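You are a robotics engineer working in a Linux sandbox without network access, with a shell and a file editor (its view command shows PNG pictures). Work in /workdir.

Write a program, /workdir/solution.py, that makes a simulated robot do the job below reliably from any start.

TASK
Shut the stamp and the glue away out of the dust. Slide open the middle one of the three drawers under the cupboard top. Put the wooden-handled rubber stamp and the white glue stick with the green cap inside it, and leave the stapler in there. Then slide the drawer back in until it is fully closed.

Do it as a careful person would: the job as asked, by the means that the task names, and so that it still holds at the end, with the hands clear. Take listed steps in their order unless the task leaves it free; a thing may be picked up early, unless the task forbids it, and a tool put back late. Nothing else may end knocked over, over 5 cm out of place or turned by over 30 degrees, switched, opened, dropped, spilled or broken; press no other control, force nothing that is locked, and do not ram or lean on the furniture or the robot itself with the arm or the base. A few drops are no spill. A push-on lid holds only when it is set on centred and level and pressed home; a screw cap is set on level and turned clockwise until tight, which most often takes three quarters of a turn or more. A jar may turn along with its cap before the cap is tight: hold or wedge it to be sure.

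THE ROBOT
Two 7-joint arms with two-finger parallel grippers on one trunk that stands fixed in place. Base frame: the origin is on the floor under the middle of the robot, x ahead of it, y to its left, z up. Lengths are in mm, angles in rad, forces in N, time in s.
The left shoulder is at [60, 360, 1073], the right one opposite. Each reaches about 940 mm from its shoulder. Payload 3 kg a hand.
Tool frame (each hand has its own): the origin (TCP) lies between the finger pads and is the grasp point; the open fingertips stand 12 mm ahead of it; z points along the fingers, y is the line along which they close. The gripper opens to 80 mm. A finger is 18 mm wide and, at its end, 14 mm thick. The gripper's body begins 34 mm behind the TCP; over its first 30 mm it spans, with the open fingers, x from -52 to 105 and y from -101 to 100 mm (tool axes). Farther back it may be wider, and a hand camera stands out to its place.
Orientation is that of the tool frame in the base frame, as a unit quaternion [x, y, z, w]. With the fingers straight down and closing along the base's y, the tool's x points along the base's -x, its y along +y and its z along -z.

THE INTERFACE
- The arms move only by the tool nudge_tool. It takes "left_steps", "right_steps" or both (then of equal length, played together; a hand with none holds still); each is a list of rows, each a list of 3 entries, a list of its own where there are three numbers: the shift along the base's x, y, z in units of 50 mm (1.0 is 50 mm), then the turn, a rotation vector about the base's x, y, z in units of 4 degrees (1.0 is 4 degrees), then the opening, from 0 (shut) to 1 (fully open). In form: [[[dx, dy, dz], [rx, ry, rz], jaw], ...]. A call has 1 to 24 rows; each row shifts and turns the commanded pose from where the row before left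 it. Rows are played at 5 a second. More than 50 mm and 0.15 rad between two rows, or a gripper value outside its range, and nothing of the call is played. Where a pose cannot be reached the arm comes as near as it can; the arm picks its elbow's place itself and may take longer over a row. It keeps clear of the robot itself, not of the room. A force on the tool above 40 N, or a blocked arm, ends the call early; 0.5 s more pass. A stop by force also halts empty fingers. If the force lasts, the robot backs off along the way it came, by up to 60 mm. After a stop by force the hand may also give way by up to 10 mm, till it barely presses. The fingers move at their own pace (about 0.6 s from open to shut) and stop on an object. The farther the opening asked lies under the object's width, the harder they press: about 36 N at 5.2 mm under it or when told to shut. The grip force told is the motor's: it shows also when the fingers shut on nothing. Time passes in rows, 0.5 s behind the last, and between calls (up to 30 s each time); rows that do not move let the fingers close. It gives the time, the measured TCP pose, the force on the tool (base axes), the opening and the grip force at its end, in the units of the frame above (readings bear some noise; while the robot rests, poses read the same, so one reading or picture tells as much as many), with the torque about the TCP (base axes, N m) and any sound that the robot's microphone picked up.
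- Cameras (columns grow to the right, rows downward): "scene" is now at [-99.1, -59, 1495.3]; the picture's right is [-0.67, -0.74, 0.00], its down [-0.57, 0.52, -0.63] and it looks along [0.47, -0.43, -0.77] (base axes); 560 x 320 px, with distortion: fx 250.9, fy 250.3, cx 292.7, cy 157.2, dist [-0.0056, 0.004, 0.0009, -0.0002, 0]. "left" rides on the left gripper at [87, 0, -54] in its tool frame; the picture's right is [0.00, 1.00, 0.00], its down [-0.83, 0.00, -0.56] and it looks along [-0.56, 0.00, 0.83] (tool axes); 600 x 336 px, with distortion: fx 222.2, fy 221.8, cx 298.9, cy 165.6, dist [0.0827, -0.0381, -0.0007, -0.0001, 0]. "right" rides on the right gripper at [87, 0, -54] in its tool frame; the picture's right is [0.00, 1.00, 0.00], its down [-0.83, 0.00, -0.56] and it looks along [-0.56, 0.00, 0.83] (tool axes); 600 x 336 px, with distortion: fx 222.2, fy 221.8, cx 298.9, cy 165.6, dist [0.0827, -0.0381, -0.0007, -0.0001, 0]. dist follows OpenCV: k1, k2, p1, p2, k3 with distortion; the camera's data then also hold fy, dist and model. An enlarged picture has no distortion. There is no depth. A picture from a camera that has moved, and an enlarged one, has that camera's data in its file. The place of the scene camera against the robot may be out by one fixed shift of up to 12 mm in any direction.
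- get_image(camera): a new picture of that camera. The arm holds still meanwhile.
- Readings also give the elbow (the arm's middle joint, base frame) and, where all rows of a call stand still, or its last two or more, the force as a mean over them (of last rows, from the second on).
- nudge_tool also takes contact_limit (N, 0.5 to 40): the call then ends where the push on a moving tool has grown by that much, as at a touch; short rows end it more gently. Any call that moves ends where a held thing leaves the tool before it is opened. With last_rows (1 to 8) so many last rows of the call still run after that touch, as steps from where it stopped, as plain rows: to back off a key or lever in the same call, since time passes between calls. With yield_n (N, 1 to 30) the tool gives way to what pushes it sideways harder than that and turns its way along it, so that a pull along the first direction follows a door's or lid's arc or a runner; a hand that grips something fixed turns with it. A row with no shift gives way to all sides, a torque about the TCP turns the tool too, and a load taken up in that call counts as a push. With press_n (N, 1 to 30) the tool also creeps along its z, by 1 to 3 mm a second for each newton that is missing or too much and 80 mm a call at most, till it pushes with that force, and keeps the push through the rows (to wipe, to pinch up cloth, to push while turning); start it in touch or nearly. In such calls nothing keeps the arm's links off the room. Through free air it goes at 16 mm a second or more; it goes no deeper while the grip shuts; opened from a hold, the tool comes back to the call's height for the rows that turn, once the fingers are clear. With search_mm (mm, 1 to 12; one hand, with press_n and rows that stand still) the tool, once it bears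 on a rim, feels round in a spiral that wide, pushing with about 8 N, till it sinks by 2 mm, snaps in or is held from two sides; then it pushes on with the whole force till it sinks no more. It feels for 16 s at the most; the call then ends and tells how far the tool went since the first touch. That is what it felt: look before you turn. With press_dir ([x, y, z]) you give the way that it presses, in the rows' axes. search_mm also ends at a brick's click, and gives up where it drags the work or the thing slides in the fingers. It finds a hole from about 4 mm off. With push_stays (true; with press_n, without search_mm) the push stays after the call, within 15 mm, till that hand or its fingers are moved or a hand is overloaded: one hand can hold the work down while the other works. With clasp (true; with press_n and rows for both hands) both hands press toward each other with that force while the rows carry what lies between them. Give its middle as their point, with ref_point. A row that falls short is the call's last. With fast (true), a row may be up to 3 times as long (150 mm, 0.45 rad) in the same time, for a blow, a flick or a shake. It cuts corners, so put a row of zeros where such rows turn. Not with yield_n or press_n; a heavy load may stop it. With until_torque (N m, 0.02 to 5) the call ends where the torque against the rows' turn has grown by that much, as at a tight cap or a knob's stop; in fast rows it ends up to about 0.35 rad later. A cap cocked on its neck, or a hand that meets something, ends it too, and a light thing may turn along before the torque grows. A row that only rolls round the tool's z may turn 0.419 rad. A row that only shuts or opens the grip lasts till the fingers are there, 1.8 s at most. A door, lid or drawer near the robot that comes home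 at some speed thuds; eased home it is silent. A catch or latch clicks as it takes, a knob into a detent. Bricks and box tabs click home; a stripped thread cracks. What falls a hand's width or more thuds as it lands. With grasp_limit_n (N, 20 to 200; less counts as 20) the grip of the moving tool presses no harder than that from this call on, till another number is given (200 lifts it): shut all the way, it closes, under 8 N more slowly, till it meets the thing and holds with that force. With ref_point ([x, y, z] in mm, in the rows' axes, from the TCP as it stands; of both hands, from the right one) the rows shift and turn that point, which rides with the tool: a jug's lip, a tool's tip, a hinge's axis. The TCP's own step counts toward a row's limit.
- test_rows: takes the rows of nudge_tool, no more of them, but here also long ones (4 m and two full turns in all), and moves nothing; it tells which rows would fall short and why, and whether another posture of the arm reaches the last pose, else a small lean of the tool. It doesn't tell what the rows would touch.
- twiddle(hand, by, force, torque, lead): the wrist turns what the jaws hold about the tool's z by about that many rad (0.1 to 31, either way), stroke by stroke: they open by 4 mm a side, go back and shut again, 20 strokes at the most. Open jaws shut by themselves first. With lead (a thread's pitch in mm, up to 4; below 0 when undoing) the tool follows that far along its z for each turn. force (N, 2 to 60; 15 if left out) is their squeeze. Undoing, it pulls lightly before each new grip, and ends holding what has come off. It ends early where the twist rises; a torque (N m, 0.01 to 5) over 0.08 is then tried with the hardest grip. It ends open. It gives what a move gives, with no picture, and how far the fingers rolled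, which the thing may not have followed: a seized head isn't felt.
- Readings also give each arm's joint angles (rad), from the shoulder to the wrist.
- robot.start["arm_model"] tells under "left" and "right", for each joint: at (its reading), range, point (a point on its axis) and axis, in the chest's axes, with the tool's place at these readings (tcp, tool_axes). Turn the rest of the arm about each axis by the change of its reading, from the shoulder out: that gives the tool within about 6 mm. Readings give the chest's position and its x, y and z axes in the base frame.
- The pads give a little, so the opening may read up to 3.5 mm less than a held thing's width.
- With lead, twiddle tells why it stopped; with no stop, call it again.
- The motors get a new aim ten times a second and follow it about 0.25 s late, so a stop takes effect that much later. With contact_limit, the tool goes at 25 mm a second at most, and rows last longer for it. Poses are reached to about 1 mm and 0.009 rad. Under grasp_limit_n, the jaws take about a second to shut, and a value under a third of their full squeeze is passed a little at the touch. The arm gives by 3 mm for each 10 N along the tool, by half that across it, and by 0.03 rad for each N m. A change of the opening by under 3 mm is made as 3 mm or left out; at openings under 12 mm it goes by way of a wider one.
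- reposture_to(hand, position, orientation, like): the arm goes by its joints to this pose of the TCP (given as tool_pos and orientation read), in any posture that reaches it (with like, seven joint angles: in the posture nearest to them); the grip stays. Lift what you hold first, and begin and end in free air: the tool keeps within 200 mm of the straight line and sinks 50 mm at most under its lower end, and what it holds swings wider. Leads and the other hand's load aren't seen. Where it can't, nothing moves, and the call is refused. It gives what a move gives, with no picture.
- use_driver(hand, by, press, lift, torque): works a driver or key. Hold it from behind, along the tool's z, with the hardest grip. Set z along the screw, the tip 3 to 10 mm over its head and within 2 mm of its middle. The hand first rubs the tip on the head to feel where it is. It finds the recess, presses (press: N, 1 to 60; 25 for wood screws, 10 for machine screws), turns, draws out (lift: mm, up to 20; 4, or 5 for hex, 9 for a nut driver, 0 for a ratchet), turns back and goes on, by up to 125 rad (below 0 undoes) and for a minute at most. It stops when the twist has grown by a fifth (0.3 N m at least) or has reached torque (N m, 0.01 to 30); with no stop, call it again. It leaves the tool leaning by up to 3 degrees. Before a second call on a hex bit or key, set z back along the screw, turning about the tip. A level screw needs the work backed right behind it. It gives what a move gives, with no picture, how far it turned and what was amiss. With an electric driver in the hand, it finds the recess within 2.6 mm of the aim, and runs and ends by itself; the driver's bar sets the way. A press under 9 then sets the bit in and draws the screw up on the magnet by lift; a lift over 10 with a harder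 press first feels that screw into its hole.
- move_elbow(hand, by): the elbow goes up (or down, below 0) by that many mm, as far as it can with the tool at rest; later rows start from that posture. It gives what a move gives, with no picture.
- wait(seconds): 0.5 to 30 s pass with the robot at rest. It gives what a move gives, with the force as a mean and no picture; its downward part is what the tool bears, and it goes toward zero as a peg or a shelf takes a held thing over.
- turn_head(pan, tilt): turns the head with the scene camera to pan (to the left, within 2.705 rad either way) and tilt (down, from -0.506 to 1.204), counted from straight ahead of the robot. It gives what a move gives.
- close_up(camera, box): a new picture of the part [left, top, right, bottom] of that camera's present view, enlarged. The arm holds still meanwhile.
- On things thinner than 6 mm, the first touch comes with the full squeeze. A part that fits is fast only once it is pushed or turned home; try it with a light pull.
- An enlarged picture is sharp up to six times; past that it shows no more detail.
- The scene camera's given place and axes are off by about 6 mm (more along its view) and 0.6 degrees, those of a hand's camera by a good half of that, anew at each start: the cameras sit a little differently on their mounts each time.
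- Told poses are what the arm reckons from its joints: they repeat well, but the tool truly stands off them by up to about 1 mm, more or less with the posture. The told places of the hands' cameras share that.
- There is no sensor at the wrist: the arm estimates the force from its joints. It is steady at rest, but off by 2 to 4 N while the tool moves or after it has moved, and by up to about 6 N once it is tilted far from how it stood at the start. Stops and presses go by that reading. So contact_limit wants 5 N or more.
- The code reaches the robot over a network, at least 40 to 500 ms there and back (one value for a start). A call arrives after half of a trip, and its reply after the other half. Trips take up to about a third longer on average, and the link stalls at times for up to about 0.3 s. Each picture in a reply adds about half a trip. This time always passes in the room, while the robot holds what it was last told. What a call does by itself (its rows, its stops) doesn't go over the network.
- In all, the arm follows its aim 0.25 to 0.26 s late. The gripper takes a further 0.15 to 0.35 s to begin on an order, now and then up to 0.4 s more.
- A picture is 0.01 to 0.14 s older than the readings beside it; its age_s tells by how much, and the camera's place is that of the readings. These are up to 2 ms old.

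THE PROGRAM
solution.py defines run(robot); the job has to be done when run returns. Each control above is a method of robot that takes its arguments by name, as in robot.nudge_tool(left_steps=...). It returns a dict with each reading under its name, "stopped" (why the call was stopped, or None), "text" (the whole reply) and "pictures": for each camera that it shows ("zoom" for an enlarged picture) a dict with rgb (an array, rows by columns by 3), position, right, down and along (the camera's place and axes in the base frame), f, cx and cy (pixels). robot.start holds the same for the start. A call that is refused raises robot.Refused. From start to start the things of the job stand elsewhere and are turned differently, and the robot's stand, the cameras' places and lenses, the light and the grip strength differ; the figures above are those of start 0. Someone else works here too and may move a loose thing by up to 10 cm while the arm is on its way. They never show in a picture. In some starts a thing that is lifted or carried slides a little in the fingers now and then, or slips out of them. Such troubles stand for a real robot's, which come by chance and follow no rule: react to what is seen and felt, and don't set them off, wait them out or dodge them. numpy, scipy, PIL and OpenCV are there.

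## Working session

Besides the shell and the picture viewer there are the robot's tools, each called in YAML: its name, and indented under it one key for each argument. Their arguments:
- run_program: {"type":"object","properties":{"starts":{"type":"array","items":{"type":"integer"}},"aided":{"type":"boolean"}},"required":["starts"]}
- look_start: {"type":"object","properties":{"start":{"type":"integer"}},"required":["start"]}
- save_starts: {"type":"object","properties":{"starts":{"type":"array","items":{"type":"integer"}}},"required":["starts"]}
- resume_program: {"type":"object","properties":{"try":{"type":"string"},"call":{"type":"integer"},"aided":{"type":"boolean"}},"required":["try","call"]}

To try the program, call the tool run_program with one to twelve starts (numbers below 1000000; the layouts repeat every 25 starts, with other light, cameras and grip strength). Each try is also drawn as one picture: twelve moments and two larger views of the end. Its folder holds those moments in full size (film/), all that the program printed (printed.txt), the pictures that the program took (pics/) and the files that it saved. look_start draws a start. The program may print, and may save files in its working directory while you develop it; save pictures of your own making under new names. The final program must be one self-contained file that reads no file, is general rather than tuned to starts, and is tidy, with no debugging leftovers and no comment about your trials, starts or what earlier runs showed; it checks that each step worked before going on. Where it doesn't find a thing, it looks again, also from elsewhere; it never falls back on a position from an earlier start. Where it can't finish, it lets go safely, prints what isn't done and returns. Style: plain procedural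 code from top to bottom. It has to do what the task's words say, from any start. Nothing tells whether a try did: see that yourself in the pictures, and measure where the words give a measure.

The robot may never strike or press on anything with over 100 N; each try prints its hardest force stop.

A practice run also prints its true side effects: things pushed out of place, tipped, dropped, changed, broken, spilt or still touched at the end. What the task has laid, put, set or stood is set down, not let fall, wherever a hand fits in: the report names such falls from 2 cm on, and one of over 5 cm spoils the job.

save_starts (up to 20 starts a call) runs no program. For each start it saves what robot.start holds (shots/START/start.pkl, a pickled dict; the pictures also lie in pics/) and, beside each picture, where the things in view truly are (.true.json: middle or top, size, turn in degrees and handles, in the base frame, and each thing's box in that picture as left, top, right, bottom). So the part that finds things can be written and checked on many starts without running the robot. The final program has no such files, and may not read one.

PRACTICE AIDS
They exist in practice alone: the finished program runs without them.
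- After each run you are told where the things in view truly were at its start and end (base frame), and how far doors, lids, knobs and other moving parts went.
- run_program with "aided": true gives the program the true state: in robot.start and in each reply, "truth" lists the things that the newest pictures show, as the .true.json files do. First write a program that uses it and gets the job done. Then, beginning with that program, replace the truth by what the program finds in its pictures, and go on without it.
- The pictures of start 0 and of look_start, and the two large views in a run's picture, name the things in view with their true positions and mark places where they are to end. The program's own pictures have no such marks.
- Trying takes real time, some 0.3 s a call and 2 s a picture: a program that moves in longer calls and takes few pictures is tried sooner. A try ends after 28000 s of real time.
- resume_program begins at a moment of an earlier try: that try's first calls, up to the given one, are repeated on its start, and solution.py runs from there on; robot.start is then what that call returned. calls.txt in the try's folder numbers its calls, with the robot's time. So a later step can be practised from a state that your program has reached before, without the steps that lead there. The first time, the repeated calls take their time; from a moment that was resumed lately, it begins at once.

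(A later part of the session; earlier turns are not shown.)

```bash
cd /workdir && wc -l src/*.py && cat src/40_plan.py
```

```text
  288 src/10_model.py
  101 src/20_motion.py
  267 src/30_see.py
  120 src/35_look.py
  539 src/40_plan.py
 1315 total


# ---------------------------------------------------------------- sliding the drawer

SAG = 1.5   # reaching down to the handle, the hand ends so much lower than it is sent


def handle_grip(job, pulled):
    """The right hand's pose on the handle of the drawer out so far: from the front left and a little above.

    Once the hand is clear of the cupboard's top it rolls up round the bar, to lift its wrist over the platform.
    """
    return np.r_[job["handle"] - [pulled, 0], HANDLE_Z + SAG, 90, np.interp(pulled, [10, 60], [-65, -57]), -30]


def way_to_handle(job, pulled):
    """Waypoints from the right hand's home to the handle of the drawer out so far."""
    grip = handle_grip(job, pulled)
    before = shifted(grip, back=30)
    aside = shifted(before, x=-5, y=120, z=70)
    above = np.r_[max(grip[0] - 40, 520), grip[1] + 140, 1000, 90, 0, -30]
    return [above, aside, before, grip]


def handle_reach(job):
    """How far the right hand is to slide the drawer: all the way if it has room, else till the left can take over."""
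    for pulled in (job["open_by"], *range(140, 30, -10)):
        way = way_to_handle(job, pulled) + [handle_grip(job, min(pulled, 60))]
        if foresee(job, "right", from_here(job, "right", *way), furniture(job), 30)[0].min() > 8:
            return pulled
    raise GiveUp("the right hand has no room to pull the handle")


def slide(job, hand, pulled):
    """Slide the held drawer gently till it is out so far. True if nothing stopped it."""
    start = job["pose"][hand]
    stroke = pulled - job["pulled"]
    eased = (1 - np.cos(np.linspace(0, np.pi, int(abs(stroke) / 7) + 5))) / 2
    grips = np.array([handle_grip(job, job["pulled"] + stroke * part) for part in eased])
    done = drive(job, hand, start + (grips[1:] - grips[0]) * [1, 0, 0, 0, hand == "right", 0], 0)
    job["pulled"] -= job["pose"][hand][0] - start[0]
    return done


def slide_by_handle(job, pulled):
    """Take the handle with the right hand, slide the drawer till it is out so far, and let go."""
    go_home(job)
    way = way_to_handle(job, job["pulled"])
    gap, _ = foresee(job, "right", from_here(job, "right", *way), furniture(job), 30)
    if gap.min() < 0:
        raise GiveUp("the right hand cannot reach the handle")
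    go(job, "right", way[:-1], 30)
    drive(job, "right", way[-1:], 30, mm=6, contact_limit=12)
    if 6 < set_fingers(job, "right", 0, grasp_limit_n=40) < 14:
        if pulled > 0:
            slide(job, "right", pulled)
        elif slide(job, "right", min(job["pulled"], 8)):
            drive(job, "right", [shifted(job["pose"]["right"], x=20)], 0, mm=0.5, contact_limit=10)
            job["pulled"] = max(job["handle"][0] - job["state"]["right_tool_pos"][0], 0)
    set_fingers(job, "right", 30, grasp_limit_n=200)
    above, aside, _, _ = way_to_handle(job, job["pulled"])
    go(job, "right", [shifted(job["pose"]["right"], back=30)], 30, mm=12)
    go(job, "right", [aside, above, HOME["right"]], 30)


def slide_by_front(job, pulled):
    """Pinch the drawer's front from above with the left hand, slide it so far out, and let go."""
    go_home(job)
    if not (travel(job, "right", PARK["right"]) and travel(job, "left", HOME["left"])):
        raise GiveUp("the hands cannot change places")
    settle_at_home(job, "left")
    grips = grid([np.mean(PANEL_X) - job["pulled"]], [0, 50, 85], [PANEL_Z - 5, PANEL_Z], [-90], [0, 5], [0, 12])
    grips = shifted(grips, *job["handle"])
    ends = shifted(grips, x=job["pulled"] - pulled)
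    ways = from_here(job, "left", shifted(grips, z=170), grips, ends, shifted(ends, z=170), HOME["left"])
    gap, _ = foresee(job, "left", ways, furniture(job) + job["clutter"] + thing_solids(job), 50)
    best = (np.minimum(gap.min(1), 10) - 0.3 * np.arange(len(grips))).argmax()
    if gap[best].min() < 2:
        raise GiveUp("the left hand cannot reach the drawer's front")
    go(job, "left", [ways[best, 1], shifted(grips[best], z=35)], 50)
    drive(job, "left", [grips[best]], 50, mm=6, contact_limit=10)
    if 13 < set_fingers(job, "left", 0) < 23:
        slide(job, "left", pulled)
    set_fingers(job, "left", 50)
    go(job, "left", [shifted(job["pose"]["left"], z=170), HOME["left"]], 50)
    go(job, "left", [PARK["left"]], 80)


def open_drawer(job):
    """Draw the drawer out by its handle, and where the right hand runs out of room go on with the left."""
    go_home(job)
    job["open_by"] = min(OPEN_BY, job["handle"][0] - PLATFORM_X - 15)
    job["handover"] = handle_reach(job)
    if job["handover"] < 130:
        survey(job, THINGS)
    for _ in range(4):
        if job["pulled"] < job["handover"] - 10:
            slide_by_handle(job, job["handover"])
        elif job["pulled"] < job["open_by"] - 20:
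            slide_by_front(job, job["open_by"])
    if job["pulled"] < job["open_by"] - 40:
        raise GiveUp("the drawer did not slide open")
    look_in_drawer(job, [])


def shut_drawer(job):
    """Slide the drawer home. True if its handle is then seen in line with the other two."""
    for _ in range(5):
        if job["pulled"] > job["handover"] + 10:
            slide_by_front(job, job["handover"])
        else:
            slide_by_handle(job, 0)
            if job["pulled"] < 30 and measure_drawer(job) and job["pulled"] < 1.8:
                return True
    return False


# ---------------------------------------------------------------- planning a pick and a place

LOOK_BACK = 95   # the hand looks at a thing from so far before the grasp,
LAST_LOOK = 40   # and again from so far
WIDE = 76
LIFTS = np.array([25, 50, 74 + SLIDE])   # how high a thing is carried over the bare top, low clutter and tall clutter
LEAVE_Z = TOP_Z + 135
LYING_GRIP_Z = 18
WRIST_BALLS = [(0, 0, -137, 50), (0, 0, -207, 54)]
STANDING_TILTS = [0, 10, -10, 20, -20, 30, -30, 38, -38, 45, -45, -53, -60]

# Where a lying thing can be gripped, in its own frame: across, along, and the hand's yaw against it.
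LYING_GRIPS = {"glue": [(0, along, 90) for along in (76, 54, 32, 10, 88)],
               "stamp": [(0, 58, 90), (-21, 9, 0), (21, 9, 0)]}


def grip_point(name, place):
    """The point of a thing that the fingers take as a rule."""
    return place[:3] + turned(np.array([[0, 0, GRIP_Z[name]]]), place[None])[0, 0]


def standing_grasps(name, place):
    """Grasps of a standing thing, as (pose, skew, cost).

    A leaning hand goes lower to get under the stamp's knob. The dearest grasps, with the ends of
    the fingers, are for a thing at the limit of the arm's reach.
    """
    grasps = grid(place[:1], place[1:2], GRIP_HEIGHTS[name], np.arange(-90, 241, 15), [0], STANDING_TILTS, [0], [0])
    lower = np.minimum((grasps[:, 5] / 20) ** 2, 5) * (name == "stamp")
    grasps[:, 7] = 5 * (grasps[:, 2] - GRIP_HEIGHTS[name][0]) + 2 * lower
    grasps[:, 2] += place[2] - lower
    stretched = grasps[np.abs(grasps[:, 5]) >= 45]
    return np.vstack([grasps, np.c_[shifted(stretched[:, :6], back=6), stretched[:, 6:] + [0, 150]]])


def lying_grasps(name, place, square):
    """Grasps of a lying thing, as (pose, skew, cost). The shutting fingers turn the thing by the skew.

    Square grasps, from which it can be stood up, close straight across its grip point and lean to its top.
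    """
    grips, skews, rolls = LYING_GRIPS[name], np.arange(-45, 46, 15), [0, -8, 8]
    if square:
        grips, skews, rolls = grips[:1], [0], [0]
    which, half, skew, roll, tilt = grid(range(len(grips)), range(-3, 3), skews, rolls, np.arange(-48, 41, 8)).T
    across, along, yaw = np.array(grips, float)[which.astype(int)].T
    points = place[:3] + turned(np.c_[across, 0 * along, along], place[None])[0]
    knob = (which == 0) & (name == "stamp")
    cost = np.abs(skew) * np.where(knob, 0.15, 0.5) + 3 * np.abs(roll) + 2 * np.minimum(which, 1) + 0.1 * np.abs(tilt)
    height = place[2] - WIDTH[name] / 2 + LYING_GRIP_Z + 0.5 * np.abs(roll)
    grasps = np.c_[points[:, :2], height, place[3] % 180 + yaw + 180 * half + skew, roll, tilt, skew * ~knob, cost]
    toward_top = tilt * np.sin(np.radians(place[3] - grasps[:, 3])) <= 0
    return grasps[(np.abs(grasps[:, 3] - 70) < 190) & (toward_top | (not square))]


def hand_gaps(poses, opening, solids):
    """The least gap between the right hand alone and the solids; below zero at a pose too far off for the arm."""
    balls, axes = np.vstack([BALLS[BALL_LINK == 7, 1:], WRIST_BALLS, finger_balls(opening)]), tool_axes(poses)
    gap = gaps(poses[:, None, :3] + balls[:, :3] @ axes.swapaxes(1, 2), balls[:, 3], solids)
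    x, y, z = np.einsum("nij,ni->jn", axes, poses[:, :3] - SHOULDER)
    return np.where(np.hypot(np.hypot(x, y) - 88, z - 207) < 718, gap, -NEAR)


def approach(job, poses, opening, solids):
    """Foresee the right hand closing in on each of the poses: the least gaps, and the postures at the end."""
    near = shifted(poses, back=LAST_LOOK)
    ways = from_here(job, "right", shifted(poses, back=LOOK_BACK, z=40), shifted(poses, back=LOOK_BACK), near)
    outer, joints = foresee(job, "right", ways, solids, WIDE)
    inner, joints = foresee(job, "right", np.stack([near, poses], 1), solids, opening, joints)
    return np.minimum(outer.min(1), inner.min(1)), joints


def reachable(job, name, grasps, opening):
    """The best of the grasps that the right hand can get to, as (pose, skew, cost, posture)."""
    solids, good, least = all_solids(job, name), np.zeros((0, 15)), MIN_GAP
    if job["place"][name][4]:
        own = [post(x, y, (z - r, z + r), r) for x, y, z, r in thing_balls(name, job["place"][name])]
        grasps, least = grasps[hand_gaps(grasps[:, :6], opening, own) > 3.5], 0.5
    if len(grasps):
        grasps = grasps[hand_gaps(grasps[:, :6], opening, solids) > least]
    for failed in job["failed"]:
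        grasps[:, 7] += 150 * (np.linalg.norm(grasps[:, :6] - failed, axis=1) < 20)
    grasps = grasps[np.argsort(grasps[:, 7])]
    for first in range(0, len(grasps), 900):
        part = grasps[first:first + 900]
        gap, joints = approach(job, part[:, :6], opening, solids)
        good = np.vstack([good, np.c_[part[:, :7], part[:, 7] - 0.5 * np.minimum(gap, 25), joints][gap > least]])
        if len(good) > 30:
            break
    return good


def drawer_spots(job):
    """Where in the open drawer a thing might be stood, as (x, y, z, the hand's yaw, cost)."""
    return grid(job["handle"][0] - job["pulled"] + np.array([110, 145, 165, 177, 190, 210, 245]),
                job["handle"][1] + np.array([-58, 58]), [FLOOR_Z], [-105, -90, -75, 0, 75, 90, 105, 180, 255], [0])


def top_solids(job, name):
    """What stands on and round the cupboard, apart from the named thing."""
    return surroundings(job) + job["clutter"] + thing_solids(job, name)


def free_points(job, name):
    """Points on the cupboard, and a cost for each: low where there is room and the right arm reaches with ease."""
    points = grid(job["handle"][0] + np.arange(58, 310, 20), job["handle"][1] + np.arange(-180, 220, 20), [TOP_Z])
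    room = gaps(points[:, None] + [0, 0, 12], 0, top_solids(job, name))
    cost = (0.5 * np.maximum(np.linalg.norm(points[:, :2] - SHOULDER[:2], axis=1), 770)
            + 0.1 * np.linalg.norm(points[:, :2] - job["place"][name][:2], axis=1) - room)
    cost += np.maximum(job["handle"][0] + 105 - points[:, 0], 0) + 3 * np.maximum(45 - room, 0)
    cost -= gaps(points[:, None] + [0, 0, 350], 0, surroundings(job))
    return points[room > 28], cost[room > 28]


def within_easy_reach(job, name, poses):
    """For each of the poses over the cupboard, whether the right hand gets there with room to spare."""
    solids = top_solids(job, name)
    good = hand_gaps(poses, WIDE, solids) > 15
    if good.any():
        good[good] = approach(job, poses[good], WIDE, solids)[0] > 12
    return good


def resting_spots(job, name):
    """Where on the cupboard a thing can be stood to be gripped anew, as (x, y, z, the hand's yaw, cost).

    The cheap spots are those at which the hand can then grip it with little lean, and where it has not stood yet.
    """
    points, cost = free_points(job, name)
    for yaw, tilt in ((0, 20), (0, 0), (90, 0)):
        poses = np.c_[points + [0, 0, GRIP_Z[name]], np.tile([yaw, 0, tilt], (len(points), 1))]
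        cost -= 40 * within_easy_reach(job, name, poses)
    for place in job["been"][name]:
        cost += 250 * (np.linalg.norm(points - place[:3], axis=1) < 30) * (place[4] == 0)
    return np.vstack([np.c_[points, np.full(len(points), yaw), cost] for yaw in range(-90, 241, 30)])


def laying_spots(job, name):
    """Where a lying thing's grip point can be put, as (x, y, z, the thing's yaw, cost).

    The cheap spots are those at which the hand can then grip it square, and where it has not lain yet.
    """
    points, cost = free_points(job, name)
    which, yaw = grid(range(len(points)), range(0, 360, 20)).T
    spots = np.c_[points[which.astype(int)], yaw, cost[which.astype(int)]]
    places = np.c_[spots[:, :2], spots[:, 2] + WIDTH[name] / 2, yaw, np.full(len(spots), 90)]
    balls = places[:, None, :3] + turned(SHAPE[name][:, :3] - [0, 0, GRIP_Z[name]], places)
    roomy = gaps(balls, SHAPE[name][:, 3], top_solids(job, name)) > 18
    spots = spots[roomy & (balls[..., 0].min(1) > job["handle"][0] + TOP_X[0] + 15)]
    poses = np.insert(spots[:, :4], [4, 4], [0, 12], axis=1) + [0, 0, LYING_GRIP_Z, 0, 0, 0]
    poses[:, 3] = (spots[:, 3] + 200) % 360 - 110
    handy = np.abs(poses[:, 3] - 25) < 100
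    spots[handy, 4] -= 200 * within_easy_reach(job, name, poses[handy])
    for place in job["been"][name]:
        spots[:, 4] += 250 * ((np.linalg.norm(spots[:, :2] - grip_point(name, place)[:2], axis=1) < 45)
                              & (np.cos(np.radians(spots[:, 3] - place[3])) > 0.85) & (place[4] > 0))
    ranked = spots[np.argsort(spots[:, 4])]
    return np.vstack([ranked[ranked[:, 3] == yaw][:30:2] for yaw in range(0, 360, 20)])


def goal_poses(name, place, grasps, spots, upright):
    """For pairs of a grasp and a spot, the hand's pose that stands the thing there, or lays it there."""
    if upright:
        along = (grasps[:, :3] - place[:3]) @ turned(np.array([[0, 0, 1]]), place[None])[0, 0]
        goals = np.c_[spots[:, :2], spots[:, 2] + along, spots[:, 3], grasps[:, 4:6]]
        goals[:, 5] += place[4] * np.sin(np.radians(place[3] - grasps[:, 3]))
        return goals
    turn = spots[:, 3] - place[3]
    offsets = np.c_[grasps[:, :2] - grip_point(name, place)[:2], grasps[:, 2] - place[2] + WIDTH[name] / 2]
    points = spots[:, :3] + Rotation.from_euler("Z", turn[:, None], degrees=True).apply(offsets)
    return np.c_[points, (grasps[:, 3] - grasps[:, 6] + turn + 110) % 360 - 110, grasps[:, 4:6]]


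def thinned(order, count):
    """At most so many of a ranked list: all of the first ones, and ever fewer of the later ones."""
    if len(order) <= count:
        return order
    steps = np.arange(count)
    return order[steps + ((len(order) - count) * (steps / count) ** 3).astype(int)]


def lifts_to(start, spots, solids):
    """How high a thing is lifted on its way to each of the spots: no higher than what stands between calls for."""
    line = np.linspace(start, spots[:, :3], 30, axis=1) * [1, 1, 0]
    gap = np.array([gaps(line + [0, 0, TOP_Z + height + 16], 40, solids) for height in LIFTS])
    return LIFTS[(gap >= np.minimum(gap[-1], 0)).argmax(0)]


def plan_carry(job, name, grasps, spots, least, upright=True):
    """The best way from one of the grasps to one of the spots that keeps the least gap all along, or None.

    It goes up, across and down; if need be high up, and by way of a point in the open where the hand turns.
    """
    if not len(grasps) or not len(spots):
        return None
    place, solids, opening = job["place"][name], all_solids(job, name), WIDTH[name] + 18
    lifts = lifts_to(grip_point(name, place), spots, solids)
    costs = grasps[:, 7, None] + spots[:, 4] + 0.3 * lifts * (spots[:, 2] == TOP_Z)
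    which, where = np.divmod(thinned(np.argsort(costs, axis=None), 20000), len(spots))
    grasps, spots, lifts = grasps[which], spots[where], lifts[where]
    goals = goal_poses(name, place, grasps, spots, upright)
    cost = costs[which, where] + 0.35 * np.abs(goals[:, 5]) + 0.02 * np.abs(goals[:, 3] - grasps[:, 3])
    balls = thing_balls(name, place)
    aligned = grasps[:, :6] - np.outer(grasps[:, 6], np.eye(6)[3])
    load = np.concatenate([(balls[:, :3] - aligned[:, None, :3]) @ tool_axes(aligned),
                           np.broadcast_to(balls[:, 3:], (len(grasps), len(balls), 1))], 2)
    landed = goals[:, None, :3] + load[..., :3] @ tool_axes(goals).swapaxes(1, 2)
    fit = np.minimum(hand_gaps(goals, opening, solids), gaps(landed + [0, 0, 18], balls[:, 3], solids))
    order = np.argsort(cost - 1.5 * np.minimum(fit, 16))
    order = thinned(order[fit[order] > least], 1200)
    for first in range(0, len(order), 150):
        pick = order[first:first + 150]
        start, goal = grasps[pick, :6], goals[pick]
        for height, detour in ((lifts[pick], False), (LIFTS[-1], False), (LIFTS[-1], True)):
            up, before, after, over, away = np.array([start, start, goal, goal, goal])
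            up[:, 2] = before[:, 2] = after[:, 2] = over[:, 2] = TOP_Z + height + goal[:, 2] - spots[pick, 2]
            before[:, :2] = after[:, :2] = job["handle"] + TURNING_POINT
            away[:, 2] = LEAVE_Z
            rising, joints = foresee(job, "right", np.stack([start, up], 1), solids, opening, grasps[pick, 8:])
            ways = np.stack([up] + [before, after] * detour + [over, shifted(goal, z=18), away], 1)
            gap, _ = foresee(job, "right", ways, solids, opening, joints, load[pick])
            gap = np.where(rising.min(1) > 0.5, np.minimum(gap.min(1), fit[pick]), -NEAR)
            if gap.max() > least:
                best = np.where(gap > least, cost[pick] - 1.5 * np.minimum(gap, 16), np.inf).argmin()
                return np.vstack([start[best], ways[best, :-2], goal[best]])
    return None


def plan_move(job, name):
    """A way, with the fingers' opening for it, that takes a thing into the drawer or else a step toward that.

    A thing that stands too far off is first stood nearer. One that lies is first stood up, and
    where the hand has no room for that, first laid down where it has.
    """
    place, narrow = job["place"][name], WIDTH[name] + 22
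    job["been"][name].append(place)
    if place[4]:
        stand_up, lay_down = (resting_spots(job, name), 2), (laying_spots(job, name), 0.5, False)
        stages = [(lying_grasps(name, place, True), (WIDE, narrow), [stand_up]),
                  (lying_grasps(name, place, False), (narrow + 14, WIDE, narrow), [lay_down])]
    else:
        goals = [(drawer_spots(job), 7), (resting_spots(job, name), MIN_GAP), (drawer_spots(job), 3)]
        if job["rests"][name] > 1:
            goals.insert(1, goals.pop())
        stages = [(standing_grasps(name, place), (WIDE, narrow), goals)]
    for grasps, openings, goals in stages:
        for opening in openings:
            good = reachable(job, name, grasps, opening)
            for goal in goals:
                way = plan_carry(job, name, good, *goal)
                if way is not None:
                    return way, opening
    return None


# ---------------------------------------------------------------- picking and placing

def holds(job):
    """Whether the right hand's shut fingers have something between them."""
    return 8 < job["state"]["right_opening"] < 40


def pick_up(job, name, grasp, opening):
    """Close in on a thing, looking twice on the way, and grip it. If that fails, withdraw and return False."""
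    planned = job["place"][name]
    trusted = np.linalg.norm(planned[:3] - job["doubted"]) < 4
    outside = [shifted(grasp, back=LOOK_BACK, z=40), shifted(grasp, back=LOOK_BACK)]
    go(job, "right", outside, WIDE)
    for back, width in ((LAST_LOOK, WIDE), (0, opening)):
        if not (still_there(job, name) or trusted):
            break
        if width < WIDE:
            set_fingers(job, "right", width)
        aim = shifted(grasp, *(grip_point(name, job["place"][name]) - grip_point(name, planned)), back=back)
        if not drive(job, "right", [aim], width, mm=10, contact_limit=12):
            job["failed"].append(grasp)
            break
    else:
        if -7 < set_fingers(job, "right", 0) - WIDTH[name] < 4 or planned[4] and holds(job):
            return True
        job["failed"].append(grasp)
        set_fingers(job, "right", width)
    job["doubted"] = planned[:3]
    go(job, "right", outside[::-1], width, mm=20)
    return False


def set_down(job, goal):
    """Lower the held thing till it bears on something. True if that is at the goal, allowing for a slide."""
    if not drive(job, "right", [shifted(goal, z=min(SLIDE + 12, job["pose"]["right"][2] - goal[2]))], 0, mm=16):
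        return False
    for _ in range(4):
        height = job["pose"]["right"][2]
        drive(job, "right", [shifted(goal, z=-19)], 0, mm=3, contact_limit=6)
        now = job["state"]["right_tool_pos"][2]
        if not holds(job) or now < goal[2] + 4 or now > height - 3:
            break
    return holds(job) and -16 < now - goal[2] < SLIDE + 4


def rise(job, height, opening):
    """Go straight up to a height. True if nothing stopped the hand."""
    here = job["pose"]["right"]
    return drive(job, "right", [np.r_[here[:2], max(here[2], height), here[3:]]], opening, mm=16)


def lift(job, name, height):
    """Lift the gripped thing. False if it is lost, or if the fingers narrow as its end slides to their tips."""
    gripped = job["state"]["right_opening"]
    if not (rise(job, height, 0) and holds(job)):
        return False
    return job["state"]["right_opening"] > gripped - 0.6 or job["place"][name][4] > 0 or len(job["failed"]) > 2


def move_thing(job, name, way, opening):
    """Take a thing along a planned way. If it cannot be brought to the end, it goes back where it was."""
    grasp, up, *across, goal = way
    if not pick_up(job, name, grasp, opening):
        return
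    start, job["carrying"] = job["pose"]["right"], True
    lifted = lift(job, name, up[2])
    placed = lifted and drive(job, "right", across, 0, mm=24) and holds(job) and set_down(job, goal)
    if not placed and holds(job):
        back = across[-2::-1] + [np.r_[start[:2], up[2], start[3:]]]
        returned = not lifted or rise(job, up[2], 0) and drive(job, "right", back, 0, mm=24)
        if not (returned and set_down(job, start)) and holds(job):
            raise GiveUp(f"the {name} could not be set down")
        job["failed"].append(grasp)
    opening = job["state"]["right_opening"] + 18 if holds(job) else 0
    set_fingers(job, "right", opening)
    job["carrying"] = False
    if not rise(job, LEAVE_Z, opening):
        raise GiveUp("the right hand could not withdraw")
    job["rests"][name] += goal[2] > TOP_Z and not job["place"][name][4]
    del job["place"][name]
    if job["pose"]["right"][0] < job["handle"][0] + TOP_X[0]:
        look_in_drawer(job, [name])


def in_drawer(job, name):
    """Whether a thing was last seen in the drawer."""
    return name in job["place"] and job["place"][name][2] < WALL_Z


def fill_drawer(job):
    """Look, plan and move, over and over, till both things are in the drawer or nothing more can be done."""
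    thorough = False
    for _ in range(14):
        waiting = [name for name in THINGS if not in_drawer(job, name)]
        if not waiting:
            return
        survey(job, waiting, thorough)
        missing = [name for name in waiting if name not in job["place"]]
        if missing:
            look_in_drawer(job, missing)
        go_home(job)
        for name in sorted(set(waiting) - set(missing), key=lambda name: tuple(job["place"][name][[4, 0]])):
            plan = plan_move(job, name)
            if plan is not None:
                move_thing(job, name, *plan)
                break
        else:
            if thorough:
                return
            thorough = True


def let_go(job):
    """After a failure: set down what is carried, open the fingers that hold something, and draw them back."""
    if job["carrying"] and holds(job):
        here = job["pose"]["right"]
        drive(job, "right", [np.r_[here[:2], FLOOR_Z + 40, here[3:]]], 0, mm=4, contact_limit=7)
    for hand in ("right", "left"):
        opening = job["state"][hand + "_opening"]
        if opening < 60:
            set_fingers(job, hand, opening + 18)
            drive(job, hand, [shifted(job["pose"][hand], back=35)], opening + 18, mm=8, contact_limit=12)


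def run(robot):
    """Do the job, and print what of it is not done."""
    job = {
        "robot": robot,
        "state": robot.start,                # the newest readings
        "pose": {},                          # each hand's commanded pose
        "handle": None,                      # x and y of the middle handle with the drawer shut
        "pulled": 0,                         # how far the drawer is out
        "open_by": OPEN_BY,                  # how far out it is to go
        "handover": OPEN_BY,                 # how far out the right hand slides it
        "camera_error": np.zeros(3),         # the right hand's camera against its told place
        "views": [],                         # the newest views of the cupboard's top
        "place": {},                         # where the stamp and the glue were last seen
        "stapler": None,                     # as a solid, with the drawer shut
        "clutter": [],                       # what else stands on the cupboard, as solids
        "carrying": False,
        "doubted": np.zeros(3),              # the place at which the last pick was broken off
        "failed": [],                        # grasps that did not hold
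        "been": {"stamp": [], "glue": []},   # the places from which each thing's moves were planned
        "rests": dict.fromkeys(THINGS, 0)}   # how often each thing was stood down on its way
    for hand in ("left", "right"):
        job["pose"][hand] = measured_pose(job, hand, np.zeros(6))
    shut = False
    try:
        go(job, "left", [PARK["left"]], 80)
        go(job, "right", [HOME["right"]], 80)
        settle_at_home(job, "right")
        find_drawers(job)
        job["clutter"] = [box(*top_spans(job), (TOP_Z, TOP_Z + 100))]
        open_drawer(job)
        fill_drawer(job)
        shut = shut_drawer(job)
        go_home(job)
    except (GiveUp, robot.Refused) as trouble:
        print("Stopped:", trouble)
        try:
            let_go(job)
        except robot.Refused as refusal:
            print("The hands could not be freed:", refusal)
    for name in THINGS:
        if not in_drawer(job, name):
            print(f"Not done: the {name} was not seen in the drawer.")
    if not shut:
        print("Not done: the drawer was not seen fully closed.")
```

```bash
cd /workdir && ls runs/041_start165 runs/041_start165/film && sed -n 1,200p runs/041_start165/calls.txt | tail -90 | cut -c1-170
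```

```text
runs/041_start165:
001_survey.pkl
002_survey.pkl
003_survey.pkl
004_survey.pkl
005_survey.pkl
006_survey.pkl
007_survey.pkl
008_survey.pkl
009_still_there.pkl
010_still_there.pkl
011_survey.pkl
012_survey.pkl
013_survey.pkl
014_survey.pkl
015_survey.pkl
016_survey.pkl
017_survey.pkl
018_survey.pkl
019_survey.pkl
020_survey.pkl
021_survey.pkl
022_measure_drawer.pkl
calls.txt
film
film.png
log.txt
pics
printed.txt
solution.py

runs/041_start165/film:
00_143s.png
01_151s.png
02_169s.png
03_180s.png
04_200s.png
05_225s.png
06_239s.png
07_266s.png
08_282s.png
09_298s.png
10_335s.png
11_345s.png
73 143.4 s nudge_tool
74 144.8 s nudge_tool
75 145.6 s nudge_tool
76 151.2 s nudge_tool
77 154.0 s nudge_tool
78 154.8 s reposture_to
79 155.6 s reposture_to
80 158.3 s nudge_tool
81 158.4 s get_image
82 160.6 s nudge_tool
83 160.8 s get_image
84 163.4 s nudge_tool
85 163.5 s get_image
86 168.0 s nudge_tool
87 169.3 s reposture_to
88 172.0 s nudge_tool
89 172.1 s get_image
90 174.5 s nudge_tool
91 174.6 s get_image
92 176.8 s nudge_tool
93 176.9 s get_image
94 179.6 s nudge_tool
95 179.7 s get_image
96 185.6 s nudge_tool
97 188.6 s nudge_tool
98 188.7 s get_image
99 200.2 s nudge_tool
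100 202.6 s nudge_tool
101 203.6 s reposture_to
102 210.1 s nudge_tool
103 212.5 s nudge_tool
104 212.6 s get_image
105 215.8 s nudge_tool
106 215.9 s get_image
107 217.9 s nudge_tool
108 220.1 s nudge_tool
109 222.5 s nudge_tool
110 225.0 s nudge_tool
111 226.4 s nudge_tool
112 227.2 s nudge_tool
113 232.8 s nudge_tool
114 235.2 s nudge_tool
115 236.1 s reposture_to
116 238.6 s nudge_tool
117 238.7 s get_image
118 241.2 s nudge_tool
119 241.3 s get_image
120 244.4 s nudge_tool
121 244.5 s get_image
122 248.8 s nudge_tool
123 250.1 s reposture_to
124 252.1 s reposture_to
125 254.6 s nudge_tool
126 254.8 s get_image
127 256.9 s nudge_tool
128 257.1 s get_image
129 259.8 s nudge_tool
130 259.9 s get_image
131 264.2 s nudge_tool
132 265.5 s reposture_to
133 268.0 s nudge_tool
134 268.1 s get_image
135 270.3 s nudge_tool
136 270.4 s get_image
137 273.0 s nudge_tool
138 273.1 s get_image
139 275.8 s nudge_tool
140 276.1 s get_image
141 281.8 s nudge_tool
142 284.4 s nudge_tool
143 284.5 s get_image
144 295.8 s nudge_tool
145 298.2 s nudge_tool
146 299.2 s reposture_to
147 300.6 s reposture_to
148 306.0 s nudge_tool
149 307.8 s nudge_tool
150 309.7 s nudge_tool
151 311.5 s nudge_tool
152 316.9 s nudge_tool
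153 321.1 s nudge_tool
154 326.3 s nudge_tool
155 328.1 s nudge_tool
156 329.4 s nudge_tool
157 334.8 s nudge_tool
158 336.9 s nudge_tool
159 340.2 s nudge_tool
160 340.3 s get_image
161 342.9 s nudge_tool
162 344.7 s reposture_to
```

```bash
cd /workdir && cat src/10_model.py src/20_motion.py
```

```text
"""Open the middle drawer, put the rubber stamp and the glue stick into it, and shut it.

The right hand's camera finds the handles and the things. Ways among them are first tried on a
model of the arms, and each step is checked by the fingers' opening, by touch or by a new picture.

Lengths are in mm. A tool pose is (x, y, z, yaw, roll, tilt) with the angles in degrees: all zero
is fingers down, closing along y; tilt leans the hand about the line along which the fingers close.
A thing's place is (x, y, z of the middle of its foot, yaw, lean); lean is 0 standing and 90 lying.
"""
import cv2
import numpy as np
from scipy import ndimage
from scipy.spatial.transform import Rotation

# The cupboard. x and y count from the middle of the shut middle drawer's handle, z from the floor.
HANDLE_Z = 705
HANDLE_HALF = 48
DRAWER_PITCH = 231
TOP_Z = 800
SCALE_Z = 818
TOP_X = (26, 458)
TOP_HALF = 364
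PANEL_X = (32, 50)
PANEL_Z = 771
WALL_Z = 747
INSIDE_X = 60
INSIDE_HALF = 99
FLOOR_Z = 649
OPEN_BY = 278
TURNING_POINT = (90, 30)   # over this point the hand has room to turn

# The two things: their width between the fingers, and how far from the foot they can be gripped, the
# surest first. A low grip leaves room for a slide, and the stamp then hangs by its knob.
THINGS = ("stamp", "glue")
WIDTH = {"stamp": 30, "glue": 24}
GRIP_HEIGHTS = {"stamp": (49, 58, 66), "glue": (68, 76, 84)}
GRIP_Z = {"stamp": 58, "glue": 76}   # the middle of the knob and of the cap
SLIDE = 40   # how far a held thing may slide down in the fingers

# The right arm (the left one is its mirror image): link lengths, joint ranges, resting postures.
LINKS = [(0, 0, 0), (0, 0, -1), (0, 316, 1), (82.5, 0, 1), (-82.5, 384, -1), (0, 0, 1), (88, 0, 1)]
JOINT_SIGN = np.array([1, 1, 1, -1, 1, -1, 1])
JOINT_ZERO = np.array([0, 0, 0, 0, 0, np.pi, np.pi / 4])
JOINT_LOW = np.array([-2.862, -1.728, -1.8, 0.55, -2.862, -0.576, -3.648])
JOINT_HIGH = np.array([2.862, 1.728, 1.8, 3.037, 2.862, 3.124, 2.077])
SHOULDER = np.array([60, -360, 1073])
PLATFORM_X = 163   # the front of the platform that the arms stand on
MIRROR = {"right": np.array([1, 1, 1, 1, 1, 1]), "left": np.array([1, -1, 1, -1, -1, 1])}
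HOME = {"right": np.array([440.0, -220, 1060, 0, 0, 0]), "left": np.array([420.0, 140, 1060, 0, 0, 0])}
HOME_JOINTS = {"right": [0.25, -0.43, 0.1, 2.54, 0.05, 1.03, 0.3], "left": [0.4, -0.37, 0.14, 2.49, 0.06, 1.03, 0.5]}
PARK = {"right": np.array([380.0, -400, 1260, 0, 0, 0]), "left": np.array([340.0, 400, 1150, 0, 0, 0])}
FINGERS_DOWN = np.diag([-1.0, 1.0, -1.0])

# Balls that cover an arm: link (7 is the tool frame), centre in that link's frame, radius.
BALLS = np.array(
    [(0, 0, 0, -170, 65), (0, 0, -20, -90, 65), (0, 0, -55, 0, 70), (1, 0, 0, 55, 70),
     (1, 0, -90, 10, 70), (1, 0, -170, 0, 68), (2, 10, 5, -80, 68), (2, 82, 45, 0, 70),
     (3, 0, 0, 45, 70), (3, -75, 80, 5, 68), (4, 0, 0, -230, 66), (4, 0, 25, -180, 62),
     (4, 0, 65, -125, 48), (4, 0, 83, -65, 48), (4, 0, 80, 0, 58), (4, 0, 30, 0, 58),
     (5, 0, 0, 0, 58), (5, 45, 15, 5, 58), (5, 88, 35, 0, 55), (5, 88, -10, 0, 54),
     (6, 0, 0, 70, 50), (6, 50, 50, 80, 32)]
    + [(7, 0, y, -49, 16) for y in range(-88, 89, 11)]
    + [(7, 0, y, -72, 23) for y in range(-80, 81, 20)]
    + [(7, 0, y, -92, 28) for y in range(-75, 76, 30)]
    + [(7, -41, 0, -55, 17), (7, -41, 0, -76, 17), (7, 92, 0, -66, 23), (7, 58, 0, -78, 14)], float)
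BALL_LINK = BALLS[:, 0].astype(int)
NEAR = 60.0   # wider gaps than this are not measured
MIN_GAP = 4.0


class GiveUp(Exception):
    """The job cannot be carried on."""


# ---------------------------------------------------------------- arm model and clearance

def tool_axes(poses):
    """The tool's axes, as columns, for an array of poses."""
    poses = np.asarray(poses, float)
    angles = poses[..., 3:].reshape(-1, 3) * [1, 1, -1]
    axes = Rotation.from_euler("ZXY", angles, degrees=True).as_matrix() @ FINGERS_DOWN
    return axes.reshape(poses.shape[:-1] + (3, 3))


def shifted(poses, x=0.0, y=0.0, z=0.0, back=0.0):
    """The poses moved along the base's axes, and drawn back along the fingers."""
    poses = np.array(poses, float)
    poses[..., :3] += np.array([x, y, z]) - back * tool_axes(poses)[..., 2]
    return poses


def link_frames(joints):
    """The frames of the right arm's seven links and of its tool, for an array of postures."""
    angles = joints * JOINT_SIGN + JOINT_ZERO
    frame = np.eye(4)
    frame[:3, 3] = SHOULDER
    frames = []
    for i, (offset, length, twist) in enumerate(LINKS):
        bend = np.array([[1, 0, 0, offset], [0, twist == 0, -twist, -length * twist],
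                         [0, twist, twist == 0, length * (twist == 0)], [0, 0, 0, 1]], float)
        spin = np.zeros(angles.shape[:-1] + (4, 4))
        spin[..., 0, 0] = spin[..., 1, 1] = np.cos(angles[..., i])
        spin[..., 1, 0] = np.sin(angles[..., i])
        spin[..., 0, 1] = -spin[..., 1, 0]
        spin[..., 2, 2] = spin[..., 3, 3] = 1
        frame = frame @ bend @ spin
        frames.append(frame)
    s = np.sqrt(0.5)
    frames.append(frame @ np.array([[-s, -s, 0, 0], [s, -s, 0, 0], [0, 0, 1, 207], [0, 0, 0, 1]]))
    return np.stack(frames, -3)


def steps_between(start, end, mm, degrees):
    """Poses on the straight way from start to end (without start), at most so far apart."""
    change = end - start
    count = max(np.linalg.norm(change[..., :3], axis=-1).max() / mm,
                np.linalg.norm(change[..., 3:], axis=-1).max() / degrees, 1)
    count = int(np.ceil(count - 1e-6))
    return [start + change * (i + 1) / count for i in range(count)]


def follow(hand, joints, poses):
    """Foresee the arm's postures along rows of poses: it takes the least joint motion.

    Returns the postures, and for each whether it is reached smoothly and off the joints' ends.
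    """
    postures, reached = [], []
    for pose in poses:
        pose = pose * MIRROR[hand]
        axes, before = tool_axes(pose), joints
        for _ in range(4):
            frames = link_frames(joints)
            tool = frames[:, 7]
            turn = 0.5 * np.cross(tool[:, :3, :3], axes, axis=1).sum(2)
            error = np.hstack([(pose[:, :3] - tool[:, :3, 3]) / 1000, turn])
            hinges = frames[:, :7, :3, 2] * JOINT_SIGN[:, None]
            levers = (tool[:, None, :3, 3] - frames[:, :7, :3, 3]) / 1000
            jacobian = np.concatenate([np.cross(hinges, levers), hinges], 2)
            square = jacobian.transpose(0, 2, 1) @ jacobian + 1e-5 * np.eye(6)
            joints = joints + np.clip((jacobian @ np.linalg.solve(square, error[..., None]))[..., 0], -0.5, 0.5)
        room = np.minimum(joints - JOINT_LOW, JOINT_HIGH - joints).min(1)
        room_before = np.minimum(before - JOINT_LOW, JOINT_HIGH - before).min(1)
        postures.append(joints)
        reached.append((np.abs(error).max(1) < 0.0015) & (np.abs(joints - before).max(1) < 0.45)
                       & ((room > 0.15) | (room > room_before - 0.01)))
    return np.stack(postures, 1), np.stack(reached, 1)


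def arm_balls(hand, postures):
    """Where the arm's balls are, in the base frame."""
    frames = link_frames(postures)[..., BALL_LINK, :3, :]
    centres = np.einsum("...ij,...j->...i", frames[..., :3], BALLS[:, 1:4]) + frames[..., 3]
    return centres * MIRROR[hand][:3]


def box(x, y, z):
    """A solid from three ranges: centre, half sizes, yaw and the radius added round its outline."""
    spans = np.array([x, y, z], float)
    return np.r_[spans.mean(1), np.abs(spans[:, 1] - spans[:, 0]) / 2, 0, 0]


def post(x, y, z, radius):
    """An upright cylinder as a solid."""
    return np.array([x, y, np.mean(z), 0, 0, (z[1] - z[0]) / 2, 0, radius], float)


def gaps(centres, radii, solids):
    """The least gap between balls (the last axis but one) and the solids, NEAR at the most."""
    points = centres.reshape(-1, 3).astype(np.float32)
    radii = np.broadcast_to(radii, centres.shape[:-1]).ravel()
    least = np.full(len(points), NEAR, np.float32)
    for solid in solids:
        reach = np.hypot(solid[3], solid[4]) + solid[7] if solid[6] else solid[3] + solid[7]
        close = np.flatnonzero((np.abs(points[:, 2] - solid[2]) < solid[5] + radii + NEAR)
                               & (np.abs(points[:, 0] - solid[0]) < reach + radii + NEAR))
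        x, y, z = (points[close] - solid[:3]).T
        c, s = np.cos(np.radians(solid[6])), np.sin(np.radians(solid[6]))
        across = np.hypot(np.maximum(np.abs(c * x + s * y) - solid[3], 0),
                          np.maximum(np.abs(c * y - s * x) - solid[4], 0)) - solid[7]
        gap = np.hypot(np.maximum(across, 0), np.maximum(np.abs(z) - solid[5], 0)) - radii[close]
        least[close] = np.minimum(least[close], gap)
    return least.reshape(centres.shape[:-1]).min(-1)


def finger_balls(opening):
    """Balls (x, y, z, radius) that cover both fingers, in the tool frame."""
    return np.array([(0, side * (opening / 2 + out), z, radius) for side in (-1, 1)
                     for out, z, radius in ((7, 4, 9), (8, -6, 9), (14, -18, 10), (18, -28, 10))], float)


def surroundings(job):
    """The walls round the cupboard with what hangs on them, the desk beside it, and the lamp."""
    solids = np.array([
        box((478, 900), (-2000, 2000), (0, 3000)),
        box((-2000, 900), (-900, -428), (0, 3000)),
        box((-1200, 80), (-500, -385), (985, 1025)),
        box((-270, 480), (410, 2000), (0, 800)),
        box((435, 480), (-45, 35), (840, 1030)),
        post(345, -255, (TOP_Z, 830), 88),
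        box((330, 405), (-275, -235), (830, 1100)),
        box((170, 400), (-275, -235), (1070, 1240)),
        post(130, -255, (1100, 1190), 82),
        post(155, -255, (1190, 1258), 50)])
    solids[:, :2] += job["handle"]
    return list(solids)


def furniture(job):
    """The cupboard's top, its body and outer handles, and its surroundings."""
    solids = np.array([
        box(TOP_X, (-TOP_HALF, TOP_HALF), (778, TOP_Z)),
        box((PANEL_X[0], TOP_X[1]), (-350, 350), (0, 778)),
        box((-5, 32), (-290, -172), (699, 711)),
        box((-5, 32), (172, 290), (699, 711))])
    solids[:, :2] += job["handle"]
    return list(solids) + surroundings(job)


def drawer_solids(job, pulled):
    """The middle drawer's front, and its walls, when it is pulled out so far."""
    solids = np.array([
        box(PANEL_X, (-116, 116), (635, PANEL_Z)),
        box((PANEL_X[1], INSIDE_X), (-113, 113), (635, WALL_Z)),
        box((INSIDE_X, 410), (INSIDE_HALF, 113), (635, WALL_Z)),
        box((INSIDE_X, 410), (-113, -INSIDE_HALF), (635, WALL_Z))])
    solids[:, :2] += job["handle"] - [pulled, 0]
    return list(solids)


SHAPE = {"glue": np.array([(0, 0, z, 13) for z in range(12, 86, 12)], float),
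         "stamp": np.array([(x, y, 9, 10) for x in (-23, 0, 23) for y in (-8, 8)]
                           + [(0, 0, 38, 11), (0, 0, 62, 16)], float)}


def thing_balls(name, place):
    """Balls (x, y, z, radius) that cover a thing at a place."""
    centres = Rotation.from_euler("ZX", place[3:], degrees=True).apply(SHAPE[name][:, :3]) + place[:3]
    return np.c_[centres, SHAPE[name][:, 3]]


def thing_solids(job, without=None):
    """The stamp and the glue, where they were last seen, as solids."""
    return [post(x, y, (z - r, z + r), r) for name, place in job["place"].items() if name != without
            for x, y, z, r in thing_balls(name, place)]


def all_solids(job, without=None):
    """Everything in the room that the arms have to keep clear of."""
    solids = furniture(job) + drawer_solids(job, job["pulled"]) + job["clutter"] + thing_solids(job, without)
    if job["stapler"] is not None:
        solids.append(job["stapler"] - np.eye(8)[0] * job["pulled"])
    return solids


def robot_solids(job, hand):
    """What of the robot itself an arm has to keep clear of: platform, mast, feet, the other arm."""
    other = "left" if hand == "right" else "right"
    solids = [box((-190, PLATFORM_X), (-497, 497), (0, 740)), post(-150, 0, (740, 1650), 70),
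              box((-75, 135), (-440, -245), (740, 870)), box((-75, 135), (245, 440), (740, 870))]
    centres = arm_balls(other, np.array(job["state"][other + "_joint angles"]))
    keep = (BALL_LINK < 7) | (BALLS[:, 4] > 22)
    return solids + [post(x, y, (z - r, z + r), r + 15) for (x, y, z), r in zip(centres[keep], BALLS[keep, 4])]


def foresee(job, hand, ways, solids, opening, joints=None, load=None):
    """Try ways (way, waypoint, pose) on the model, starting in the present or the given postures.

    load holds for each way the balls of a carried thing in the tool frame. Returns the least gap
    at each step of each way (below zero from where the way fails), and the postures at the ends.
    """
    ways = np.asarray(ways, float)
    if joints is None:
        joints = np.tile(job["state"][hand + "_joint angles"], (len(ways), 1))
    poses = [pose for i in range(ways.shape[1] - 1) for pose in steps_between(ways[:, i], ways[:, i + 1], 20, 7)]
    postures, reached = follow(hand, joints, poses)
    poses = np.stack(poses, 1)
    centres = arm_balls(hand, postures)
    moving, lower, outer = BALL_LINK > 1, BALL_LINK <= 1, BALLS[:, 4] * (BALL_LINK > 4) > 22
    gap = gaps(centres[:, :, moving], BALLS[moving, 4], solids + robot_solids(job, hand))
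    spans = np.linalg.norm(centres[:, :, lower, None] - centres[:, :, None, outer], axis=-1)
    gap = np.minimum(gap, (spans - BALLS[lower, 4, None] - BALLS[outer, 4]).min((2, 3)))
    riding = np.tile(finger_balls(opening), (len(ways), 1, 1))
    if load is not None:
        riding = np.concatenate([riding, load], 1)
    centres = poses[:, :, None, :3] + riding[:, None, :, :3] @ tool_axes(poses).swapaxes(-1, -2)
    gap = np.minimum(gap, gaps(centres, riding[:, None, :, 3], solids))
    return np.where(np.logical_and.accumulate(reached, 1), gap, -NEAR), postures[:, -1]


# ---------------------------------------------------------------- moving the arms

def take_reading(job, reply):
    """Keep the readings of a reply."""
    job["state"] = reply
    return reply


def measured_pose(job, hand, near):
    """The hand's pose as read, with its angles in the turn nearest to those of the pose near."""
    axes = Rotation.from_quat(job["state"][hand + "_orientation"]).as_matrix() @ FINGERS_DOWN
    angles = Rotation.from_matrix(axes).as_euler("ZXY", degrees=True) * [1, 1, -1]
    return np.r_[job["state"][hand + "_tool_pos"], near[3:] + (angles - near[3:] + 180) % 360 - 180]


def drive(job, hand, way, opening, mm=36, degrees=6, **limits):
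    """Move through the waypoints, so many mm and degrees a row. True if nothing stopped the hand."""
    poses = [job["pose"][hand]]
    for target in way:
        poses += steps_between(poses[-1], np.asarray(target, float), mm, degrees)
    poses = np.array(poses)
    axes = tool_axes(poses)
    turns = Rotation.from_matrix(axes[1:] @ axes[:-1].swapaxes(1, 2)).as_rotvec(degrees=True)
    rows = [[(shift / 50).tolist(), (turn / 4).tolist(), opening / 80]
            for shift, turn in zip(np.diff(poses[:, :3], axis=0), turns)]
    for first in range(0, len(rows), 24):
        reply = take_reading(job, job["robot"].nudge_tool(**{hand + "_steps": rows[first:first + 24]}, **limits))
        job["pose"][hand] = poses[min(first + 24, len(rows))]
        if reply["stopped"] or miss(job, hand) > 15:
            job["pose"][hand] = measured_pose(job, hand, poses[min(first + 12, len(rows))])
            return False
    return True


def miss(job, hand):
    """How far the hand stands from its commanded pose; a degree counts as a mm."""
    return np.linalg.norm(measured_pose(job, hand, job["pose"][hand]) - job["pose"][hand])


def go(job, hand, way, opening, **pace):
    """A move through free air, which has to succeed."""
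    arrived = drive(job, hand, way, opening, **pace)
    if arrived and miss(job, hand) > 3.5:
        job["pose"][hand] = measured_pose(job, hand, job["pose"][hand])
        arrived = drive(job, hand, way[-1:], opening, **pace) and miss(job, hand) < 7
    if not arrived:
        raise GiveUp(f"the {hand} hand did not get where it was sent ({job['state']['stopped']})")


def set_fingers(job, hand, opening, **limits):
    """Open or shut the fingers with the hand at rest, and return the opening that they read."""
    rows = [[[0, 0, 0], [0, 0, 0], opening / 80]] * 4
    reply = take_reading(job, job["robot"].nudge_tool(**{hand + "_steps": rows}, **limits))
    if reply["stopped"]:
        job["pose"][hand] = measured_pose(job, hand, job["pose"][hand])
    return reply[hand + "_opening"]


def from_here(job, hand, *waypoints):
    """Ways that begin at the hand's present pose; each waypoint is one pose, or one for each way."""
    return np.stack(np.broadcast_arrays(*map(np.atleast_2d, (job["pose"][hand],) + waypoints)), 1)


def travel(job, hand, goal):
    """Go to a pose in free air, straight or by a detour. False, without moving, if no way is clear."""
    here = job["pose"][hand]
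    if np.abs(goal - here).max() < 1:
        return True
    halfway, home = (here + goal) / 2, np.r_[HOME[hand][:3], (here[3:] + goal[3:]) / 2]
    raised = [np.r_[pose[:2], max(pose[2], 1010), pose[3:]] for pose in (here, goal)]
    routes = [(halfway, halfway), raised, (shifted(here, back=60), home), (shifted(here, z=40), home)]
    routes += [(first, np.r_[point, yaw, halfway[4], tilt]) for first in (shifted(here, z=5), raised[0])
               for point in (np.r_[job["handle"] + TURNING_POINT, 1000], raised[0][:3], home[:3])
               for yaw in (here[3], goal[3]) for tilt in (here[5], halfway[5], goal[5])]
    ways = from_here(job, hand, *np.swapaxes(routes, 0, 1), goal)
    gap, _ = foresee(job, hand, ways, all_solids(job), 80)
    spare = np.where(gap.min(1) > -NEAR, (gap - np.minimum(gap[:, :1], 0)).min(1), -NEAR)
    if spare.max() < 0:
        return False
    score = np.where(spare < 0, -np.inf, np.minimum(spare, 20) + gap.mean(1) / 20 - np.arange(len(ways)))
    go(job, hand, ways[score.argmax(), 1:], 80)
    return True


def settle_at_home(job, hand):
    """Go by the joints to an arm's home posture, with the elbow up."""
    take_reading(job, job["robot"].reposture_to(
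        hand=hand, position=HOME[hand][:3].tolist(), orientation=[0, 1, 0, 0], like=HOME_JOINTS[hand]))
    job["pose"][hand] = HOME[hand]
    if miss(job, hand) > 7:
        job["pose"][hand] = measured_pose(job, hand, HOME[hand])
        raise GiveUp(f"the {hand} arm did not get to its home posture")


def go_home(job):
    """Bring the right arm home; all its ways are planned from there."""
    if not travel(job, "right", HOME["right"]):
        here = job["pose"]["right"]
        drive(job, "right", [np.r_[here[:2], max(here[2], 1000), here[3:]]], 80)
    settle_at_home(job, "right")
```

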